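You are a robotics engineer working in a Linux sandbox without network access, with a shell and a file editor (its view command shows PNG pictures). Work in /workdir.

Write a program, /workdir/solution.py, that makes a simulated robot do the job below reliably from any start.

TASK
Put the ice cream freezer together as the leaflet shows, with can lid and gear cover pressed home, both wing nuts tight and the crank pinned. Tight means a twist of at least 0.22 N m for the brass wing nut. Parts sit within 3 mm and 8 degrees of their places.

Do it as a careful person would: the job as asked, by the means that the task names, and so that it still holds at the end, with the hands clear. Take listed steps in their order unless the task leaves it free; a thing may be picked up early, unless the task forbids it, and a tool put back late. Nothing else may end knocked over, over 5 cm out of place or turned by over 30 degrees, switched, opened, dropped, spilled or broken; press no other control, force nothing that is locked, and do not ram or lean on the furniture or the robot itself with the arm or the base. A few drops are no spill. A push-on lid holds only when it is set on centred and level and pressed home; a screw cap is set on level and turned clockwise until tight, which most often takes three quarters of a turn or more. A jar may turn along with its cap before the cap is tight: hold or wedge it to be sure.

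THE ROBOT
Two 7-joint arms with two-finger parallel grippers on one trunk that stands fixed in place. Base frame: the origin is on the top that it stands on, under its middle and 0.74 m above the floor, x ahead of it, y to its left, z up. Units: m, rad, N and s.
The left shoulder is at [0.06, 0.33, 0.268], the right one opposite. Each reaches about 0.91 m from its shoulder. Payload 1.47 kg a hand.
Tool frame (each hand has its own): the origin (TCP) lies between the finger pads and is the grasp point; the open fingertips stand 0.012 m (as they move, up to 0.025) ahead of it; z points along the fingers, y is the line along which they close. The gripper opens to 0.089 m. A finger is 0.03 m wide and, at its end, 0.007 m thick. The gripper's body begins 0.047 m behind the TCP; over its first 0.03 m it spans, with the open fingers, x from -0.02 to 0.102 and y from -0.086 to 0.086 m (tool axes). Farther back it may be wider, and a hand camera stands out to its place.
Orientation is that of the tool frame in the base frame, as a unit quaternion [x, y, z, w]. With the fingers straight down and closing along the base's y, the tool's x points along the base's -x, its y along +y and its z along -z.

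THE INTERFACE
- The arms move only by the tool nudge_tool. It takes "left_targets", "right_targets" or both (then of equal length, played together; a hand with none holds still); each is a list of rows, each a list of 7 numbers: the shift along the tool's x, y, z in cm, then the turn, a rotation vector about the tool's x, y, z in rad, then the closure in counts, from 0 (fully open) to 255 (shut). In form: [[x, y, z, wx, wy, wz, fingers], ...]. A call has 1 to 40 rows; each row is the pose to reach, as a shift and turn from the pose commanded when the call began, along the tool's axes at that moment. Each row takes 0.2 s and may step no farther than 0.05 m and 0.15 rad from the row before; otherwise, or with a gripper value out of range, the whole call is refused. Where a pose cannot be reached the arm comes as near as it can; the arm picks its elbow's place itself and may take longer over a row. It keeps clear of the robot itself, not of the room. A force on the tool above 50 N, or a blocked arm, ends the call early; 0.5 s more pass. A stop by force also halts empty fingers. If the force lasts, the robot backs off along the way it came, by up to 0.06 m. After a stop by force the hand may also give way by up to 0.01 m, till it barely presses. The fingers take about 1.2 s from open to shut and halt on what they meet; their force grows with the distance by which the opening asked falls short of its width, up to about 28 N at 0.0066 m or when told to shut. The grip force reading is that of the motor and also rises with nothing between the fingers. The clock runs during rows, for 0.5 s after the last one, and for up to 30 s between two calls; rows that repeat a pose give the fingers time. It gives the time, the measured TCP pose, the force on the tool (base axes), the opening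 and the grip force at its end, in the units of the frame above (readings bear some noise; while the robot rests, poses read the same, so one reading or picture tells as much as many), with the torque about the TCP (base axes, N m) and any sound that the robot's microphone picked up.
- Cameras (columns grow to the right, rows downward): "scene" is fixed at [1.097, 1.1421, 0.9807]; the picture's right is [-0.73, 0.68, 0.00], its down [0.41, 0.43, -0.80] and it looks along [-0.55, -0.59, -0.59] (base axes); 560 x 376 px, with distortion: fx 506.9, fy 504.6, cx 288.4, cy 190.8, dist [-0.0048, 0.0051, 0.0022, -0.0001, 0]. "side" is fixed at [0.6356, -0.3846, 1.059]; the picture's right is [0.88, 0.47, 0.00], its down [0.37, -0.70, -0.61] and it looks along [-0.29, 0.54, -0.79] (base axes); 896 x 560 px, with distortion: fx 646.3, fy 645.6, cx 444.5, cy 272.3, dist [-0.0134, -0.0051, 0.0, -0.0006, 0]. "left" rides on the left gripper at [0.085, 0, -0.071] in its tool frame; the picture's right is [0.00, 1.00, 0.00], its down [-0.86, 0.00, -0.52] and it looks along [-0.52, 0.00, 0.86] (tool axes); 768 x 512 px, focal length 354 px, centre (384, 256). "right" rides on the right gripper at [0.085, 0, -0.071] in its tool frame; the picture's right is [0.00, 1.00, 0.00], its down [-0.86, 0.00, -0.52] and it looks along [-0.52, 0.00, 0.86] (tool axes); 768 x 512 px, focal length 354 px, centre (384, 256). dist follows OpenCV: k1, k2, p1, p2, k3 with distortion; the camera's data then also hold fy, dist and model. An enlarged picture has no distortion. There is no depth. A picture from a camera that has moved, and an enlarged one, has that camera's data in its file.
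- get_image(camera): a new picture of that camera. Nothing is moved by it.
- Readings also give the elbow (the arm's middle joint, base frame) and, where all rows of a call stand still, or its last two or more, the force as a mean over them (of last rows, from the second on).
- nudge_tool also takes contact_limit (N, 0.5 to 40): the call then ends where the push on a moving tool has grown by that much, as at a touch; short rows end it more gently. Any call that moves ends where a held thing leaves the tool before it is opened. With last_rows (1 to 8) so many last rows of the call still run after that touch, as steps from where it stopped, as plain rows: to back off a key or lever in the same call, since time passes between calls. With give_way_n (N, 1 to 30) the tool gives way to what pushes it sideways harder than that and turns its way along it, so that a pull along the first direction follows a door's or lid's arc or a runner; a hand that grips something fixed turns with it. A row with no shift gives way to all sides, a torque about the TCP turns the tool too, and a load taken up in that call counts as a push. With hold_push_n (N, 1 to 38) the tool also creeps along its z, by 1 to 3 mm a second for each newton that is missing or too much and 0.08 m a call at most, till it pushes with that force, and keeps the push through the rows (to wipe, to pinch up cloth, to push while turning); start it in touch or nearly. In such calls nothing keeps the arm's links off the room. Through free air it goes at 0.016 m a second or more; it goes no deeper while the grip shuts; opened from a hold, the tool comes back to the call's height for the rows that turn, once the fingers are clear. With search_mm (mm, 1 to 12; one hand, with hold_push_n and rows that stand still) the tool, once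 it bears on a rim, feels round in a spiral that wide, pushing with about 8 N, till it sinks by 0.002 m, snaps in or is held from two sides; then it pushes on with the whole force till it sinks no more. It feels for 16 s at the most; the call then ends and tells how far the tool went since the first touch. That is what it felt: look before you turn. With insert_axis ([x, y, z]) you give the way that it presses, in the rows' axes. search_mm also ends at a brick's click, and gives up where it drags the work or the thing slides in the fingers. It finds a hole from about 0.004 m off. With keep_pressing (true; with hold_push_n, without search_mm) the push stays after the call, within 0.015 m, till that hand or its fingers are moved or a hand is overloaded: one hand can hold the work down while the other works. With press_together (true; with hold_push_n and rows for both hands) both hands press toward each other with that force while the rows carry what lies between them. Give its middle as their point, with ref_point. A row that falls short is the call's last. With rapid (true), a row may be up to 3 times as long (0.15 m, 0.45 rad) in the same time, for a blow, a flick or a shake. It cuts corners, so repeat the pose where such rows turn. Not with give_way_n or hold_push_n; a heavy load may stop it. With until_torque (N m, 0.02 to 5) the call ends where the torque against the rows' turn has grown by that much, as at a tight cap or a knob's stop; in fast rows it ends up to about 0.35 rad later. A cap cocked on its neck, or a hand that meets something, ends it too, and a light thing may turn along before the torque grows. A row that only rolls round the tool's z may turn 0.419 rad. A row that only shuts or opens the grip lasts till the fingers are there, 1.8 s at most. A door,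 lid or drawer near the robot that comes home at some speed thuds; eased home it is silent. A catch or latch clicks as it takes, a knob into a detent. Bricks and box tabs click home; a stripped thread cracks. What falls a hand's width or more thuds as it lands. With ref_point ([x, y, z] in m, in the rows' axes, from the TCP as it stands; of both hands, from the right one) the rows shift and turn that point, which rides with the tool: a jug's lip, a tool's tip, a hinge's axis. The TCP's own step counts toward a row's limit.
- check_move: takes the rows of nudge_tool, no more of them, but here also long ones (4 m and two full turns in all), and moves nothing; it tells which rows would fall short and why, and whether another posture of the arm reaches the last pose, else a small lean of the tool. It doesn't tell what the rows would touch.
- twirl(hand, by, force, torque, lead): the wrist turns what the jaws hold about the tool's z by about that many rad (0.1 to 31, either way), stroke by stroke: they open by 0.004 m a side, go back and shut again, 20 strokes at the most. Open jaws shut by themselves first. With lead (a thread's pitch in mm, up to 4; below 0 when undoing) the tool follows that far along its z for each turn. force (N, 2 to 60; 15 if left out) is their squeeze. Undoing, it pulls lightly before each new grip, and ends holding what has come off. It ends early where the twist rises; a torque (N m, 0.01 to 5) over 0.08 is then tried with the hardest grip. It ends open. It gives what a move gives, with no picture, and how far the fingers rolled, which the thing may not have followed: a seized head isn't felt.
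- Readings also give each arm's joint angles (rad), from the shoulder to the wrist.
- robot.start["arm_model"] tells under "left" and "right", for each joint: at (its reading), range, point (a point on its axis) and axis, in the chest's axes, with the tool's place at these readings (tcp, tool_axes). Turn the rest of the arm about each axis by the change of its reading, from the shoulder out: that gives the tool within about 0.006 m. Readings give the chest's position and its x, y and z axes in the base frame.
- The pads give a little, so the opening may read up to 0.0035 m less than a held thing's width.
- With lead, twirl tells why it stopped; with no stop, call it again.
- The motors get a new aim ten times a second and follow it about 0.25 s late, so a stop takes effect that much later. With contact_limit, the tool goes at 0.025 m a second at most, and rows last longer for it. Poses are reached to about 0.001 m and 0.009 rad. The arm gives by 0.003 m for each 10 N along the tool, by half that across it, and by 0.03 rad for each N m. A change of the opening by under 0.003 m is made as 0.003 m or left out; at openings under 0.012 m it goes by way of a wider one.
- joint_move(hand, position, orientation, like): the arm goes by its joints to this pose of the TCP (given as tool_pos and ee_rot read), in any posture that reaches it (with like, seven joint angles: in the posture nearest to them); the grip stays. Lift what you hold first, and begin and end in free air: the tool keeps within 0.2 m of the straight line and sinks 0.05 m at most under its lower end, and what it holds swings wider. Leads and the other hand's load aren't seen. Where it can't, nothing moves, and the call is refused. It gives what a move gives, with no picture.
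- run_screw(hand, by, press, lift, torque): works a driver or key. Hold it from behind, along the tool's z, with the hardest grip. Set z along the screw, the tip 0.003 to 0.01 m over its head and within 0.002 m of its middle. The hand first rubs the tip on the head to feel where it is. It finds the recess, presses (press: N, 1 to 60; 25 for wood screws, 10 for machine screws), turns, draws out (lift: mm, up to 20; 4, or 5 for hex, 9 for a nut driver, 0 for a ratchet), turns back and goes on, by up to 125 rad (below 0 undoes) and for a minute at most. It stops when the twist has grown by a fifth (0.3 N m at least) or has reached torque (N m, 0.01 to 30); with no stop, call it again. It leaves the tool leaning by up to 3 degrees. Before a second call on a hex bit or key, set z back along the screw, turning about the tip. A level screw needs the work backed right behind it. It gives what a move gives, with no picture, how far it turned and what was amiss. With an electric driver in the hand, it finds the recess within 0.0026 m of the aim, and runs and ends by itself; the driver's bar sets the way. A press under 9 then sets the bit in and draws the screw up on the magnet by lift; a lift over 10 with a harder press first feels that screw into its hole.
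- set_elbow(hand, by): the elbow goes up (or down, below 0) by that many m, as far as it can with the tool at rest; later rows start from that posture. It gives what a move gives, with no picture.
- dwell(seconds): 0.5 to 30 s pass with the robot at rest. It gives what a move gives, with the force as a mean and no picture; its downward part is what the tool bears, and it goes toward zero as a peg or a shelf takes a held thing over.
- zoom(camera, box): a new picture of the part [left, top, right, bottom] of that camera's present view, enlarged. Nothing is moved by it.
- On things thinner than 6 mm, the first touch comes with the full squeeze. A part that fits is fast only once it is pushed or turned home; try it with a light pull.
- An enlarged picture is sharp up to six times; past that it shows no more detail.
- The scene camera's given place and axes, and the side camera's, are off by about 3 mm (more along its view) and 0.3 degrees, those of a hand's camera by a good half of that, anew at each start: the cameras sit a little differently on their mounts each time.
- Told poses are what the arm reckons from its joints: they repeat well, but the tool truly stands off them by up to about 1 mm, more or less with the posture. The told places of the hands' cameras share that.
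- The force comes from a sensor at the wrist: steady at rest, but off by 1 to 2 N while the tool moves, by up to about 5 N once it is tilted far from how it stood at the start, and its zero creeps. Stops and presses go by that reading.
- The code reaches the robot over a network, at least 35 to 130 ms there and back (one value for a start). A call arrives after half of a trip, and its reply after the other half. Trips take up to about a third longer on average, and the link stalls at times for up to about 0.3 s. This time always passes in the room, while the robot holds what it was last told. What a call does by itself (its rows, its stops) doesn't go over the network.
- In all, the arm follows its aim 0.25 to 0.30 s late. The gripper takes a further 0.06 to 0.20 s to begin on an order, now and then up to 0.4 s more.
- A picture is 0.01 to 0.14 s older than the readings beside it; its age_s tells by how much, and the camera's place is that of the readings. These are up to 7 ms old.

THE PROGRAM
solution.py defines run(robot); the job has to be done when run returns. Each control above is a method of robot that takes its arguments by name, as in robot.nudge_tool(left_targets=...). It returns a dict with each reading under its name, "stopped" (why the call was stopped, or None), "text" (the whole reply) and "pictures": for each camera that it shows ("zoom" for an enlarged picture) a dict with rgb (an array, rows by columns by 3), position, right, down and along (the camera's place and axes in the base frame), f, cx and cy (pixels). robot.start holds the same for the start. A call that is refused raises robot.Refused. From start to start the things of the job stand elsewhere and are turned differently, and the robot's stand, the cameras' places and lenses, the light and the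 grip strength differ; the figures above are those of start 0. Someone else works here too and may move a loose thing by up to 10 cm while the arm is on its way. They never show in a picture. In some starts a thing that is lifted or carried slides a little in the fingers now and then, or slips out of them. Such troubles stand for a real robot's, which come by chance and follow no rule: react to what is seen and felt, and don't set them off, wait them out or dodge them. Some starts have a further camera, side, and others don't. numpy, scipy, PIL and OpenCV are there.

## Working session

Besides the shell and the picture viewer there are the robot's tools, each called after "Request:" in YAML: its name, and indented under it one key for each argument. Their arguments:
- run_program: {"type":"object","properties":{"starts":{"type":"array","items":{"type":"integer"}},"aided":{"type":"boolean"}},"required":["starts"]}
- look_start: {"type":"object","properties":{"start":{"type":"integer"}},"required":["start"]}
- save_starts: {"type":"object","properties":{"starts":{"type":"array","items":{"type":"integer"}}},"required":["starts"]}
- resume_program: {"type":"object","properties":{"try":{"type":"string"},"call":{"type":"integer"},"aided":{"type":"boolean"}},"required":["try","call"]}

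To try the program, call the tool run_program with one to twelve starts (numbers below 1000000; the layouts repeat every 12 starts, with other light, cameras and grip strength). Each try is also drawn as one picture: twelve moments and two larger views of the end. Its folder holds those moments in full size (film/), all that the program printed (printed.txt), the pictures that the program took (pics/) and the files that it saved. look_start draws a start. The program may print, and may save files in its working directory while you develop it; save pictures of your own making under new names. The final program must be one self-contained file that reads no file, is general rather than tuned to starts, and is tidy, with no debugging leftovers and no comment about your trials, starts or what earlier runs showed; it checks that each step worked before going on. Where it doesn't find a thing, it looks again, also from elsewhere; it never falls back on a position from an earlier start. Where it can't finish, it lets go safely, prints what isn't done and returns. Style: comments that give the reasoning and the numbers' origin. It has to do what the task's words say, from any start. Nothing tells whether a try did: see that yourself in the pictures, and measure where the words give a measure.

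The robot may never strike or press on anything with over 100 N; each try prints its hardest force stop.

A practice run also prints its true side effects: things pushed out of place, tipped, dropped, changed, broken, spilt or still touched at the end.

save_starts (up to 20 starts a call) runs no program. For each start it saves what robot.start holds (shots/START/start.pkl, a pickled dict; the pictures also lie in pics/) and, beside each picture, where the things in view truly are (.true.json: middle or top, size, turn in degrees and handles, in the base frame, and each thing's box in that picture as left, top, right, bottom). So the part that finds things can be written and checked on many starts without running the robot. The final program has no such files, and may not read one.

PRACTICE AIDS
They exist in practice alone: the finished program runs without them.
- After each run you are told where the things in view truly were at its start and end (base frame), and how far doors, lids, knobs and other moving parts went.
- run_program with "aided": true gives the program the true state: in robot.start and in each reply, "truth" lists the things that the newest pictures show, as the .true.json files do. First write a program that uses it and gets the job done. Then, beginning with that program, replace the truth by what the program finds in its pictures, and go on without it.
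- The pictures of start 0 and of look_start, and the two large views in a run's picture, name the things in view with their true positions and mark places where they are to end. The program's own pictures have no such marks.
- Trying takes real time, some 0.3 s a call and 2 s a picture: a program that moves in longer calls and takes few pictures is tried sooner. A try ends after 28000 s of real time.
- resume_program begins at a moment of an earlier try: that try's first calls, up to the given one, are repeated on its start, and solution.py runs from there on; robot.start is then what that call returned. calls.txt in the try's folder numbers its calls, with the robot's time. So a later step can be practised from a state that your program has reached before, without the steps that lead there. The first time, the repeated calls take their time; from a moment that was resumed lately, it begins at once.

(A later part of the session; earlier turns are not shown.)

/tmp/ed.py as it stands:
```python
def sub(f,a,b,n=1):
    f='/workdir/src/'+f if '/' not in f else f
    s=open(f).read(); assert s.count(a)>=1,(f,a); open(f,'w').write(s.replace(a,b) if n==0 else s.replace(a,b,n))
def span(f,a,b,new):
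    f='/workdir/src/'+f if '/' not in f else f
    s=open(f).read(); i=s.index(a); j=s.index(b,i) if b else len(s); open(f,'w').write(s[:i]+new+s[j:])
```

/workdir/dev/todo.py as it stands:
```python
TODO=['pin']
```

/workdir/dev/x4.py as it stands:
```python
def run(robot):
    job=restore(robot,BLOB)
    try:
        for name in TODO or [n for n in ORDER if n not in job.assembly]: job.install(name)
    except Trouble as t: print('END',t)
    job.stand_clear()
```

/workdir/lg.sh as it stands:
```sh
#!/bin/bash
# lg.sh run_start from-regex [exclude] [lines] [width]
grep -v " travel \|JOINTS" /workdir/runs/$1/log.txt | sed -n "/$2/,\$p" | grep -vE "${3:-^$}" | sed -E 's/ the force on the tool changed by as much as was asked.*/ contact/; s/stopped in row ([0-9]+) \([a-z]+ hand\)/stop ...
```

Request:
run_program:
  starts: [36,37,40,41,42,43,44,45,46,47]

```text
start 36: the program ran to its end; ended at 1383 s after 805 calls; force stops 0; side effects: none; picture: runs/031_start36/film.png
truly, at the start (base frame, m): ice cream tub middle [0.242, 0.261, 0.11], turned 90.0 degrees; cream can middle [0.042, 0.171, 0.078], turned 103.0 degrees; ice cream dasher middle [0.411, 0.138, 0.032], turned -89.0 degrees; gear frame middle [0.265, 0.463, 0.016], turned 90.0 degrees; bevel gear middle [0.39, 0.649, 0.013], turned -170.0 degrees; freezer crank middle [0.381, 0.489, 0.013], turned 78.0 degrees; crank pin middle [0.186, 0.603, 0.02], turned 10.0 degrees; cream can lid middle [0.333, -0.172, 0.014], turned 166.0 degrees; brass wing nut middle [0.321, 0.106, 0.009], turned -39.0 degrees; brass wing nut middle [0.48, 0.41, 0.009], turned -79.0 degrees; gear cover middle [0.186, 0.696, 0.018], turned 83.0 degrees; pin block middle [0.382, 0.57, 0.014],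 turned 90.0 degrees
truly, at the end (base frame, m): ice cream tub middle [0.27, 0.231, 0.11], turned 104.0 degrees; cream can middle [0.271, 0.23, 0.102], turned 178.0 degrees; ice cream dasher middle [0.271, 0.23, 0.131], turned 59.0 degrees; gear frame middle [0.258, 0.281, 0.216], turned 103.0 degrees; bevel gear middle [0.27, 0.229, 0.223], turned 81.0 degrees; freezer crank middle [0.238, 0.363, 0.18], turned 103.0 degrees; crank pin middle [0.24, 0.352, 0.225], turned -30.0 degrees; cream can lid middle [0.271, 0.23, 0.184], turned -139.0 degrees; brass wing nut middle [0.167, 0.205, 0.222], turned -95.0 degrees; brass wing nut middle [0.373, 0.254, 0.222], turned 173.0 degrees; gear cover middle [0.27, 0.23, 0.244], turned -23.0 degrees; pin block middle [0.382, 0.57, 0.014], turned 90.0 degrees
the nut 1 lies otherwise than was thought; trying again
the pin is not where it was; trying again
the pin lies otherwise than was thought; trying again
the pin is not where it was; trying again
the freezer is put together

start 37: the program ran to its end; ended at 1551 s after 854 calls; force stops 0; side effects: ic crank is still touched; picture: runs/031_start37/film.png
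truly, at the start (base frame, m): ice cream tub middle [0.251, 0.315, 0.11], turned 90.0 degrees; cream can middle [0.201, 0.135, 0.078], turned 95.0 degrees; ice cream dasher middle [0.348, 0.043, 0.032], turned -110.0 degrees; gear frame middle [0.215, 0.513, 0.016], turned 90.0 degrees; bevel gear middle [0.09, 0.683, 0.013], turned 26.0 degrees; freezer crank middle [0.383, 0.546, 0.013], turned 100.0 degrees; crank pin middle [0.175, 0.675, 0.02], turned -75.0 degrees; cream can lid middle [0.038, 0.156, 0.014], turned 78.0 degrees; brass wing nut middle [0.411, 0.23, 0.009], turned -115.0 degrees; brass wing nut middle [0.414, 0.444, 0.009], turned -165.0 degrees; gear cover middle [0.401, 0.724, 0.018], turned 91.0 degrees; pin block middle [0.332, 0.62, 0.014], turned 90.0 degrees; leaflet middle [-0.121, 0.594, 0.133], turned 86.0 degrees
truly, at the end (base frame, m): ice cream tub middle [0.287, 0.299, 0.11], turned 114.0 degrees; cream can middle [0.288, 0.297, 0.102], turned 120.0 degrees; ice cream dasher middle [0.287, 0.297, 0.131], turned -21.0 degrees; gear frame middle [0.265, 0.346, 0.216], turned 114.0 degrees; bevel gear middle [0.287, 0.298, 0.223], turned -57.0 degrees; freezer crank middle [0.101, 0.584, 0.053], turned 25.0 degrees; crank pin middle [0.175, 0.675, 0.02], turned -75.0 degrees; cream can lid middle [0.288, 0.297, 0.184], turned 107.0 degrees; brass wing nut middle [0.191, 0.254, 0.222], turned -100.0 degrees; brass wing nut middle [0.384, 0.342, 0.222], turned -178.0 degrees; gear cover middle [0.287, 0.298, 0.244], turned 27.0 degrees; leaflet middle [-0.121, 0.594, 0.133], turned 86.0 degrees; pin block middle [0.332, 0.62, 0.014], turned 90.0 degrees
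the frame is not where it was; trying again
the fingers miss the nut 1; trying again
the nut 1 lies otherwise than was thought; trying again
the nut 1 is not where it was; trying again
the crank is not where it was; trying again
the left arm finds no free way; trying again
the crank is not where it was; trying again
the left arm finds no free way; trying again
the left arm finds no free way; trying again
the left arm finds no free way; trying again
the left arm finds no free way; trying again
the left arm finds no free way; trying again
the left arm finds no free way; trying again
the crank cannot be fitted; not fitted: crank, pin
the left arm finds no free way

start 40: the program ran to its end; ended at 2077 s after 1186 calls; force stops 1, the hardest at 72 N; side effects: none; picture: runs/031_start40/film.png
truly, at the start (base frame, m): ice cream tub middle [0.25, 0.247, 0.11], turned 87.0 degrees; cream can middle [0.052, 0.118, 0.078], turned 180.0 degrees; ice cream dasher middle [0.358, 0.017, 0.032], turned -92.0 degrees; gear frame middle [0.265, 0.463, 0.016], turned 90.0 degrees; bevel gear middle [0.085, 0.567, 0.013], turned -111.0 degrees; freezer crank middle [0.33, 0.496, 0.013], turned 81.0 degrees; crank pin middle [0.265, 0.645, 0.02], turned -178.0 degrees; cream can lid middle [0.24, -0.113, 0.014], turned -13.0 degrees; brass wing nut middle [0.426, 0.227, 0.009], turned 82.0 degrees; brass wing nut middle [0.463, 0.36, 0.009], turned -44.0 degrees; gear cover middle [0.46, 0.479, 0.018], turned 141.0 degrees; leaflet middle [-0.08, 0.623, 0.133], turned 84.0 degrees
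truly, at the end (base frame, m): ice cream tub middle [0.269, 0.212, 0.11], turned 99.0 degrees; cream can middle [0.27, 0.211, 0.102], turned 153.0 degrees; ice cream dasher middle [0.27, 0.211, 0.131], turned 59.0 degrees; gear frame middle [0.261, 0.263, 0.216], turned 99.0 degrees; bevel gear middle [0.271, 0.211, 0.223], turned 152.0 degrees; freezer crank middle [0.247, 0.347, 0.18], turned 100.0 degrees; crank pin middle [0.25, 0.336, 0.225], turned -18.0 degrees; cream can lid middle [0.27, 0.211, 0.184], turned 31.0 degrees; brass wing nut middle [0.165, 0.194, 0.222], turned -94.0 degrees; brass wing nut middle [0.374, 0.228, 0.222], turned -12.0 degrees; gear cover middle [0.27, 0.211, 0.244], turned 90.0 degrees; pin block middle [0.382, 0.57, 0.014], turned 90.0 degrees
the dasher does not go home; trying again
the dasher does not go home; trying again
the dasher does not go home; trying again
the right arm was stopped on its way; trying again
the dasher does not go home; trying again
the dasher does not go home; trying again
the dasher does not go home; trying again
the crank is not where it was; trying again
the crank is not where it was; trying again
the crank is not where it was; trying again
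the crank is not where it was; trying again
the pin does not go home; trying again
the pin does not go home; trying again
the freezer is put together

start 41: the program ran to its end; ended at 1254 s after 757 calls; force stops 0; side effects: none; picture: runs/031_start41/film.png
truly, at the start (base frame, m): ice cream tub middle [0.269, 0.263, 0.11], turned 88.0 degrees; cream can middle [0.16, 0.041, 0.078], turned 87.0 degrees; ice cream dasher middle [0.343, -0.035, 0.032], turned -95.0 degrees; gear frame middle [0.262, 0.461, 0.016], turned 90.0 degrees; bevel gear middle [0.107, 0.63, 0.013], turned 72.0 degrees; freezer crank middle [0.343, 0.492, 0.013], turned 99.0 degrees; crank pin middle [0.167, 0.585, 0.02], turned 32.0 degrees; cream can lid middle [0.15, -0.105, 0.014], turned -108.0 degrees; brass wing nut middle [0.442, 0.353, 0.009], turned -74.0 degrees; brass wing nut middle [0.355, 0.651, 0.009], turned 135.0 degrees; gear cover middle [0.235, 0.611, 0.018], turned 106.0 degrees; leaflet middle [-0.088, 0.607, 0.133], turned 86.0 degrees
truly, at the end (base frame, m): ice cream tub middle [0.276, 0.225, 0.11], turned 98.0 degrees; cream can middle [0.277, 0.224, 0.102], turned 125.0 degrees; ice cream dasher middle [0.276, 0.225, 0.131], turned -126.0 degrees; gear frame middle [0.269, 0.277, 0.216], turned 98.0 degrees; bevel gear middle [0.276, 0.224, 0.223], turned -40.0 degrees; freezer crank middle [0.257, 0.361, 0.18], turned 98.0 degrees; crank pin middle [0.259, 0.35, 0.225], turned 10.0 degrees; cream can lid middle [0.277, 0.224, 0.184], turned -9.0 degrees; brass wing nut middle [0.381, 0.239, 0.222], turned 168.0 degrees; brass wing nut middle [0.171, 0.209, 0.222], turned 176.0 degrees; gear cover middle [0.276, 0.224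, 0.244], turned 23.0 degrees; pin block middle [0.382, 0.57, 0.014], turned 90.0 degrees
the freezer is put together

start 42: the program ran to its end; ended at 399 s after 240 calls; force stops 0; side effects: none; picture: runs/031_start42/film.png
truly, at the start (base frame, m): ice cream tub middle [0.388, 0.039, 0.11], turned 40.0 degrees; cream can middle [0.134, 0.143, 0.078], turned 47.0 degrees; ice cream dasher middle [0.282, -0.201, 0.032], turned -130.0 degrees; gear frame middle [0.485, 0.259, 0.016], turned 40.0 degrees; bevel gear middle [0.701, 0.127, 0.013], turned 118.0 degrees; freezer crank middle [0.587, 0.242, 0.013], turned 64.0 degrees; crank pin middle [0.672, 0.308, 0.02], turned -136.0 degrees; cream can lid middle [0.133, -0.072, 0.014], turned -104.0 degrees; brass wing nut middle [0.483, -0.105, 0.009], turned -97.0 degrees; brass wing nut middle [0.422, -0.185, 0.009], turned -52.0 degrees; gear cover middle [0.629, 0.382, 0.018], turned 4.0 degrees; leaflet middle [0.322, 0.54, 0.133], turned 45.0 degrees; pin block middle [0.672, 0.206, 0.014], turned 45.0 degrees
truly, at the end (base frame, m): ice cream tub middle [0.388, 0.039, 0.11], turned 40.0 degrees; cream can middle [0.386, 0.037, 0.102], turned 26.0 degrees; ice cream dasher middle [0.443, 0.035, 0.216], turned -2.0 degrees; gear frame middle [0.485, 0.259, 0.016], turned 40.0 degrees; bevel gear middle [0.701, 0.127, 0.013], turned 118.0 degrees; freezer crank middle [0.587, 0.242, 0.013], turned 64.0 degrees; crank pin middle [0.672, 0.308, 0.02], turned -136.0 degrees; cream can lid middle [0.133, -0.072, 0.014], turned -104.0 degrees; brass wing nut middle [0.483, -0.105, 0.009], turned -97.0 degrees; brass wing nut middle [0.422, -0.185, 0.009], turned -52.0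 degrees; gear cover middle [0.629, 0.382, 0.018], turned 4.0 degrees; leaflet middle [0.322, 0.54, 0.133], turned 45.0 degrees
the dasher is not where it was; trying again
the dasher is not to be seen; trying again
the dasher is not to be seen; trying again
the dasher cannot be fitted; not fitted: dasher, lid, frame, nut 1, nut 2, gear, cover, crank, pin

start 43: the program ran to its end; ended at 1217 s after 711 calls; force stops 0; side effects: none; picture: runs/031_start43/film.png
truly, at the start (base frame, m): ice cream tub middle [0.27, 0.251, 0.11], turned 90.0 degrees; cream can middle [0.165, 0.066, 0.078], turned 6.0 degrees; ice cream dasher middle [0.377, 0.034, 0.032], turned -77.0 degrees; gear frame middle [0.266, 0.451, 0.016], turned 91.0 degrees; bevel gear middle [0.175, 0.64, 0.013], turned 49.0 degrees; freezer crank middle [0.401, 0.502, 0.013], turned 87.0 degrees; crank pin middle [0.473, 0.339, 0.02], turned -175.0 degrees; cream can lid middle [0.234, -0.084, 0.014], turned 75.0 degrees; brass wing nut middle [0.447, 0.209, 0.009], turned 6.0 degrees; brass wing nut middle [0.427, 0.262, 0.009], turned 28.0 degrees; gear cover middle [0.295, 0.648, 0.018], turned 112.0 degrees; pin block middle [0.382, 0.57, 0.014], turned 90.0 degrees
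truly, at the end (base frame, m): ice cream tub middle [0.274, 0.212, 0.11], turned 102.0 degrees; cream can middle [0.275, 0.212, 0.102], turned 53.0 degrees; ice cream dasher middle [0.274, 0.212, 0.131], turned -150.0 degrees; gear frame middle [0.264, 0.263, 0.216], turned 102.0 degrees; bevel gear middle [0.275, 0.212, 0.223], turned -60.0 degrees; freezer crank middle [0.247, 0.346, 0.18], turned 102.0 degrees; crank pin middle [0.249, 0.335, 0.225], turned -163.0 degrees; cream can lid middle [0.275, 0.212, 0.184], turned 95.0 degrees; brass wing nut middle [0.171, 0.189, 0.222], turned -93.0 degrees; brass wing nut middle [0.378, 0.233, 0.222], turned -3.0 degrees; gear cover middle [0.275, 0.211, 0.244], turned 4.0 degrees; pin block middle [0.382, 0.57, 0.014], turned 90.0 degrees; leaflet middle [-0.011, 0.695, 0.133], turned 83.0 degrees
the nut 2 lies otherwise than was thought; trying again
the freezer is put together

start 44: the program ran to its end; ended at 561 s after 309 calls; force stops 0; side effects: none; picture: runs/031_start44/film.png
truly, at the start (base frame, m): ice cream tub middle [0.257, 0.237, 0.11], turned 87.0 degrees; cream can middle [0.204, 0.06, 0.078], turned -13.0 degrees; ice cream dasher middle [0.388, 0.01, 0.032], turned -74.0 degrees; gear frame middle [0.223, 0.467, 0.016], turned 88.0 degrees; bevel gear middle [0.273, 0.622, 0.013], turned -25.0 degrees; freezer crank middle [0.305, 0.49, 0.013], turned 79.0 degrees; crank pin middle [0.419, 0.265, 0.02], turned 90.0 degrees; cream can lid middle [0.108, -0.117, 0.014], turned -68.0 degrees; brass wing nut middle [0.419, 0.443, 0.009], turned 133.0 degrees; brass wing nut middle [0.462, 0.152, 0.009], turned 164.0 degrees; gear cover middle [0.179, 0.683,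 0.018], turned -9.0 degrees; leaflet middle [-0.069, 0.62, 0.133], turned 103.0 degrees
truly, at the end (base frame, m): ice cream tub middle [0.276, 0.2, 0.11], turned 87.0 degrees; cream can middle [0.276, 0.199, 0.102], turned -18.0 degrees; ice cream dasher middle [0.265, 0.241, 0.212], turned 90.0 degrees; gear frame middle [0.223, 0.467, 0.016], turned 88.0 degrees; bevel gear middle [0.273, 0.622, 0.013], turned -25.0 degrees; freezer crank middle [0.305, 0.49, 0.013], turned 79.0 degrees; crank pin middle [0.419, 0.265, 0.02], turned 90.0 degrees; cream can lid middle [0.108, -0.117, 0.014], turned -68.0 degrees; brass wing nut middle [0.419, 0.443, 0.009], turned 133.0 degrees; brass wing nut middle [0.462, 0.152, 0.009], turned 164.0 degrees; gear cover middle [0.179, 0.683, 0.018], turned -9.0 degrees; pin block middle [0.382, 0.57, 0.014], turned 90.0 degrees
the dasher does not go home; trying again
the dasher does not go home; trying again
the dasher does not go home; trying again
the dasher cannot be set down as it is held; trying again
the dasher does not go home; trying again
the can is not where it was; trying again
the robot refuses a call: it found no way there; nothing moved; trying again
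the dasher is not where it was; trying again
the dasher is not to be seen; trying again
the dasher is not to be seen; trying again
the dasher cannot be fitted; not fitted: dasher, lid, frame, nut 1, nut 2, gear, cover, crank, pin

start 45: the program ran to its end; ended at 185 s after 100 calls; force stops 0; side effects: ic dasher is still touched; picture: runs/031_start45/film.png
truly, at the start (base frame, m): ice cream tub middle [0.467, 0.173, 0.11], turned 48.0 degrees; cream can middle [0.238, 0.233, 0.078], turned 130.0 degrees; ice cream dasher middle [0.339, -0.077, 0.032], turned -132.0 degrees; gear frame middle [0.585, 0.352, 0.016], turned 45.0 degrees; bevel gear middle [0.76, 0.518, 0.013], turned 117.0 degrees; freezer crank middle [0.688, 0.286, 0.013], turned 49.0 degrees; crank pin middle [0.67, 0.446, 0.02], turned 57.0 degrees; cream can lid middle [0.219, 0.045, 0.014], turned 127.0 degrees; brass wing nut middle [0.529, 0.006, 0.009], turned -175.0 degrees; brass wing nut middle [0.473, -0.067, 0.009], turned 118.0 degrees; gear cover middle [0.634, 0.589, 0.018], turned 0.0 degrees; leaflet middle [0.363, 0.657, 0.133], turned 45.0 degrees
truly, at the end (base frame, m): ice cream tub middle [0.467, 0.173, 0.11], turned 48.0 degrees; cream can middle [0.466, 0.172, 0.102], turned 27.0 degrees; ice cream dasher middle [0.34, -0.08, 0.053], turned 120.0 degrees; gear frame middle [0.585, 0.352, 0.016], turned 45.0 degrees; bevel gear middle [0.76, 0.518, 0.013], turned 117.0 degrees; freezer crank middle [0.688, 0.286, 0.013], turned 49.0 degrees; crank pin middle [0.67, 0.446, 0.02], turned 57.0 degrees; cream can lid middle [0.219, 0.045, 0.014], turned 127.0 degrees; brass wing nut middle [0.529, 0.006, 0.009], turned -175.0 degrees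; brass wing nut middle [0.473, -0.067, 0.009], turned 118.0 degrees; gear cover middle [0.634, 0.589, 0.018], turned 0.0 degrees; leaflet middle [0.363, 0.657, 0.133], turned 45.0 degrees
the dasher cannot be set down as it is held; trying again
the dasher cannot be set down as it is held; trying again
the dasher cannot be set down as it is held; trying again
the dasher cannot be set down as it is held; trying again
the dasher cannot be set down as it is held; trying again
the dasher cannot be set down as it is held; trying again
the dasher cannot be set down as it is held; trying again
the dasher cannot be set down as it is held; trying again
the dasher cannot be set down as it is held; trying again
the dasher cannot be set down as it is held; trying again
the dasher cannot be set down as it is held; trying again
the dasher cannot be fitted; not fitted: dasher, lid, frame, nut 1, nut 2, gear, cover, crank, pin
the dasher cannot be set down as it is held

start 46: the program ran to its end; ended at 714 s after 396 calls; force stops 0; side effects: ic nut1 is still touched; picture: runs/031_start46/film.png
truly, at the start (base frame, m): ice cream tub middle [0.27, 0.251, 0.11], turned 90.0 degrees; cream can middle [0.153, 0.036, 0.078], turned 16.0 degrees; ice cream dasher middle [0.341, 0.009, 0.032], turned -109.0 degrees; gear frame middle [0.265, 0.463, 0.016], turned 90.0 degrees; bevel gear middle [0.204, 0.619, 0.013], turned -176.0 degrees; freezer crank middle [0.337, 0.496, 0.013], turned 95.0 degrees; crank pin middle [0.335, 0.642, 0.02], turned 142.0 degrees; cream can lid middle [0.19, -0.153, 0.014], turned -92.0 degrees; brass wing nut middle [0.429, 0.464, 0.009], turned 95.0 degrees; brass wing nut middle [0.435, 0.297, 0.009], turned 26.0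 degrees; gear cover middle [0.076, 0.532, 0.018], turned 148.0 degrees; leaflet middle [-0.1, 0.588, 0.133], turned 86.0 degrees
truly, at the end (base frame, m): ice cream tub middle [0.284, 0.223, 0.11], turned 87.0 degrees; cream can middle [0.284, 0.223, 0.102], turned 43.0 degrees; ice cream dasher middle [0.284, 0.223, 0.131], turned 42.0 degrees; gear frame middle [0.288, 0.275, 0.216], turned 87.0 degrees; bevel gear middle [0.204, 0.619, 0.013], turned -176.0 degrees; freezer crank middle [0.337, 0.496, 0.013], turned 95.0 degrees; crank pin middle [0.335, 0.642, 0.02], turned 142.0 degrees; cream can lid middle [0.284, 0.223, 0.184], turned -35.0 degrees; brass wing nut middle [0.178, 0.227, 0.222], turned -178.0 degrees; brass wing nut middle [0.428, 0.366, 0.048], turned 10.0 degrees; gear cover middle [0.076, 0.532, 0.018], turned 148.0 degrees; pin block middle [0.382, 0.57, 0.014], turned 90.0 degrees
the nut 1 is not where it was; trying again
the nut 2 is not where it was; trying again
the left arm finds no free way; trying again
the left arm finds no free way; trying again
the left arm finds no free way; trying again
the left arm finds no free way; trying again
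the left arm finds no free way; trying again
the left arm finds no free way; trying again
the left arm finds no free way; trying again
the left arm finds no free way; trying again
the left arm finds no free way; trying again
the left arm finds no free way; trying again
the left arm finds no free way; trying again
the nut 2 cannot be fitted; not fitted: nut 2, gear, cover, crank, pin
the left arm finds no free way

start 47: the program ran to its end; ended at 1401 s after 808 calls; force stops 0; side effects: none; picture: runs/031_start47/film.png
truly, at the start (base frame, m): ice cream tub middle [0.263, 0.248, 0.11], turned 86.0 degrees; cream can middle [0.267, 0.063, 0.078], turned 92.0 degrees; ice cream dasher middle [0.449, 0.109, 0.032], turned -86.0 degrees; gear frame middle [0.265, 0.463, 0.016], turned 90.0 degrees; bevel gear middle [0.131, 0.592, 0.013], turned -73.0 degrees; freezer crank middle [0.392, 0.475, 0.013], turned 79.0 degrees; crank pin middle [0.354, 0.674, 0.02], turned 173.0 degrees; cream can lid middle [0.289, -0.128, 0.014], turned -85.0 degrees; brass wing nut middle [0.068, 0.148, 0.009], turned 140.0 degrees; brass wing nut middle [0.457, 0.379, 0.009], turned -41.0 degrees; gear cover middle [0.282, 0.705, 0.018], turned 84.0 degrees; pin block middle [0.382, 0.57, 0.014], turned 90.0 degrees
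truly, at the end (base frame, m): ice cream tub middle [0.279, 0.228, 0.11], turned 99.0 degrees; cream can middle [0.28, 0.227, 0.102], turned 102.0 degrees; ice cream dasher middle [0.28, 0.227, 0.131], turned 83.0 degrees; gear frame middle [0.271, 0.28, 0.216], turned 99.0 degrees; bevel gear middle [0.279, 0.227, 0.223], turned 177.0 degrees; freezer crank middle [0.257, 0.363, 0.18], turned 100.0 degrees; crank pin middle [0.26, 0.352, 0.225], turned 122.0 degrees; cream can lid middle [0.28, 0.227, 0.184], turned -45.0 degrees; brass wing nut middle [0.175, 0.21, 0.222], turned -104.0 degrees; brass wing nut middle [0.384, 0.244, 0.222], turned -9.0 degrees; gear cover middle [0.279, 0.227, 0.244], turned 3.0 degrees; pin block middle [0.382, 0.57, 0.014], turned 90.0 degrees
the dasher does not go home; trying again
the dasher does not go home; trying again
the dasher does not go home; trying again
the dasher cannot be set down as it is held; trying again
the dasher does not go home; trying again
the freezer is put together
```

```bash
cd /workdir; grep -h "RESULT pin" runs/031*/log.txt; ./lg.sh 031_start47 "INSTALL dasher" "jaws|sight [lr] |fetch|release" 44 140
```

```text
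RESULT pin in frame [ -0.3 125.5   4.5] [-1.4  0.8 90.6] t=1380 wall 2310 cpu 163 mem 385
RESULT pin in frame [ -0.4 125.5   5.5] [  0.2  -0.1 149.9] t=2073 wall 3145 cpu 258 mem 347
RESULT pin in frame [ -0.3 126.6   4.8] [ -0.4   0.  -30.1] t=1250 wall 2015 cpu 130 mem 367
RESULT pin in frame [  0.2 127.1   5. ] [-0.1  0.   0. ] t=1214 wall 1921 cpu 153 mem 387
RESULT pin in frame [  0.4 126.7   4.6] [  0.1  -0.1 -60.1] t=1398 wall 2232 cpu 159 mem 351
#### INSTALL dasher
PLAN dasher cost 4.1 right grip 0 stop False 3.7s
 fit#14 locate dasher n=1 q=[0.67] d= [-1.54 0.2 -0.24] r= [-0.11 -0.2 -0.02]
 fit#15 locate dasher n=1 q=[0.65] d= [0.18 -0.12 -0.08] r= [0.07 -0.02 -0.11]
90 t=175.8 lift r [454.6 15. 76.5] F [-0.5 0. -1.5] Mz -0.11 w=8.7 
 fit#16 inspect dasher n=1 q=[0.18] d= [-0.06 0.09 -0.05] r= [0.16 -0.36 0.11]
 fit#17 inspect dasher n=1 q=[0.58] d= [1.22 0.07 0.93] r= [-0.1 -13.92 -0.05]
 fit#18 sight can n=2 q=[0.86 0.93] d= [0.49 -0.34 -0.32] r= [0.25 -0.17 0.]
104 t=200.4 insert r [279.7 226.2 389.1] F [-0.3 -0.1 -1.6] Mz -0.01 w=8.7 
 fit#19 inspect dasher n=1 q=[0.13] d= [-0.24 0.09 -0.12] r= [-0.79 -0.92 0.24]
 fit#20 inspect dasher n=1 q=[0.15] d= [5.04 -0.13 4.12] r= [-0.4 2.02 0.21]
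 fit#21 inspect dasher n=1 q=[0.16] d= [3.32 -0.06 4.09] r= [-0.58 -6.37 0.28]
 fit#22 inspect dasher n=1 q=[0.14] d= [-0.08 0.02 -1.61] r= [-0.78 6.95 0.12]
 fit#23 inspect dasher n=1 q=[0.15] d= [-4.2 -0.02 -3.25] r= [0.41 2.47 0.25]
 fit#24 inspect dasher n=1 q=[0.14] d= [3.27 -0.07 2.05] r= [0.41 4.61 0.08]
 fit#25 inspect dasher n=1 q=[0.16] d= [-0.26 -0.11 -0.45] r= [0.18 -0.09 -0.6]
 fit#26 inspect dasher n=1 q=[0.39] d= [4.39 -0.05 4.71] r= [-0.14 -14.59 -0.15]
106 t=202.8 insert r [279.2 226.2 381.4] F [-0.5 -0.1 -1.6] Mz -0.01 w=8.7 
107 t=206.8 insert r [278.4 226.2 366.5] F [-1.6 -0.5 -0.6] Mz -0.02 w=8.7 cl5 stop17: contact
108 t=208.6 insert r [278.5 226.3 366.4] F [-1.4 -0.5 -1.2] Mz -0.05 w=8.7 cl5 stop5: contact
 fit#27 inspect dasher n=1 q=[0.17] d= [0.33 -0.1 0.14] r= [-0.14 1.09 -0.26]
 fit#28 inspect dasher n=1 q=[0.14] d= [2.05 -0.11 1.19] r= [0.02 1.6 0.16]
 fit#29 inspect dasher n=1 q=[0.14] d= [-0.87 0. -0.25] r= [-0.31 -4.86 -0.01]
 fit#30 inspect dasher n=1 q=[0.14] d= [-3.86 0.04 -2.84] r= [-0.92 -5.69 0.03]
 fit#31 inspect dasher n=1 q=[0.13] d= [-2.4 -0.01 -2.23] r= [-0. 2.21 0.17]
 fit#32 inspect dasher n=1 q=[0.1] d= [0.57 -0.04 0.46] r= [0.7 -0.63 0.26]
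 fit#33 inspect dasher n=1 q=[0.14] d= [-7.19 0.07 -3.01] r= [-0.36 2.65 0.11]
 fit#34 inspect dasher n=1 q=[0.35] d= [4.45 -0.08 5.17] r= [0.05 -14.73 -0.01]
110 t=213.8 insert r [270.8 224.7 358.7] F [-1.4 -0.5 -1.1] Mz -0.03 w=8.7 {'hold_push_n': 7, 'search_mm': 3, 'insert_axis': [0.138320199465
111 t=215.6 insert r [270.7 225. 357.7] F [-0.6 0. -1.4] Mz -0.02 w=8.7 cl5 stop6: contact
112 t=219.3 insert r [270.4 224.3 343.1] F [-0.8 0.6 -1.5] Mz 0.02 w=8.7 cl5 stop16: contact
113 t=220.8 insert r [270.4 224.3 343.1] F [-1.4 0.3 -0.2] Mz -0.02 w=8.7 cl5 stop5: contact
SHORT dasher 117.2 lean [0. 0. 0.]
PRINT the dasher does not go home; trying again
114 t=226.3 mount r [271. 223.9 435.2] F [-0.5 -0.5 -1.9] Mz -0.01 w=8.7 
 fit#35 sight can n=2 q=[0.88 0.32] d= [0.2 0.1 -0.4] r= [0.14 -0. -0.]
126 t=240.5 insert r [280. 224.5 388.5] F [-0.8 -0.1 -1.9] Mz -0.02 w=8.7 
 fit#36 inspect dasher n=1 q=[0.12] d= [-0.02 -0.15 -0.05] r= [0.88 -0.15 -0.37]
 fit#37 inspect dasher n=1 q=[0.13] d= [-2.4 0.13 -1.84] r= [-0.67 -2.13 0.51]
 fit#38 inspect dasher n=1 q=[0.12] d= [5.58 0.15 4.38] r= [-1.42 -4.02 0.38]
 fit#39 inspect dasher n=1 q=[0.25] d= [-4.81 -0.14 -2.3] r= [0.05 -19.17 0.04]
 fit#40 inspect dasher n=1 q=[0.14] d= [3.84 -0.01 2.59] r= [0.13 -1.96 -0.01]
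 fit#41 inspect dasher n=1 q=[0.26] d= [3.83 -0.14 5.84] r= [0.21 -15.3 0.21]
 fit#42 inspect dasher n=1 q=[0.17] d= [-0.6 0.03 -0.16] r= [-0.33 -1.84 -0.]
```

```bash
cd /workdir && ls && wc -l src/* && cat go.sh res.sh lg.sh && ls /tmp/ed.py
```

```text
__pycache__
build.py
dev
go.sh
last.sh
lg.sh
pics
res.sh
runs
shots
solution.py
src
start0
sum.sh
   198 src/a_geom.py
    52 src/b_shapes.py
   209 src/c_vision.py
   165 src/c_wsearch.py
   290 src/d_arm.py
   185 src/e_hand.py
   165 src/f_parts.py
   144 src/g_plan.py
   356 src/h_job.py
   172 src/i_work.py
   238 src/j_fit.py
  2174 total
#!/bin/bash
# go.sh dev/x.py [ck]
cd /workdir; python3 build.py dev/layouts.py dev/common.py dev/trace.py "$@" && python3 -m py_compile solution.py
#!/bin/bash
# res.sh ck 'list of names' [extra dev file]
cd /workdir; echo "TODO=$2" > dev/todo.py; ./go.sh dev/todo.py ${3:-dev/x4.py} $1
#!/bin/bash
# lg.sh run_start from-regex [exclude] [lines] [width]
grep -v " travel \|JOINTS" /workdir/runs/$1/log.txt | sed -n "/$2/,\$p" | grep -vE "${3:-^$}" | sed -E 's/ the force on the tool changed by as much as was asked.*/ contact/; s/stopped in row ([0-9]+) \([a-z]+ hand\)/stop\1/; s/ M \[([^]]*) +([-0-9.]+) *\]/ Mz \2/; s/\{.contact_limit.: ([0-9.]+)\}/cl\1/; s/ +/ /g; s/\[ /[/g; s/ \]/]/g' | head -${4:-60} | cut -c1-${5:-170}
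/tmp/ed.py
```

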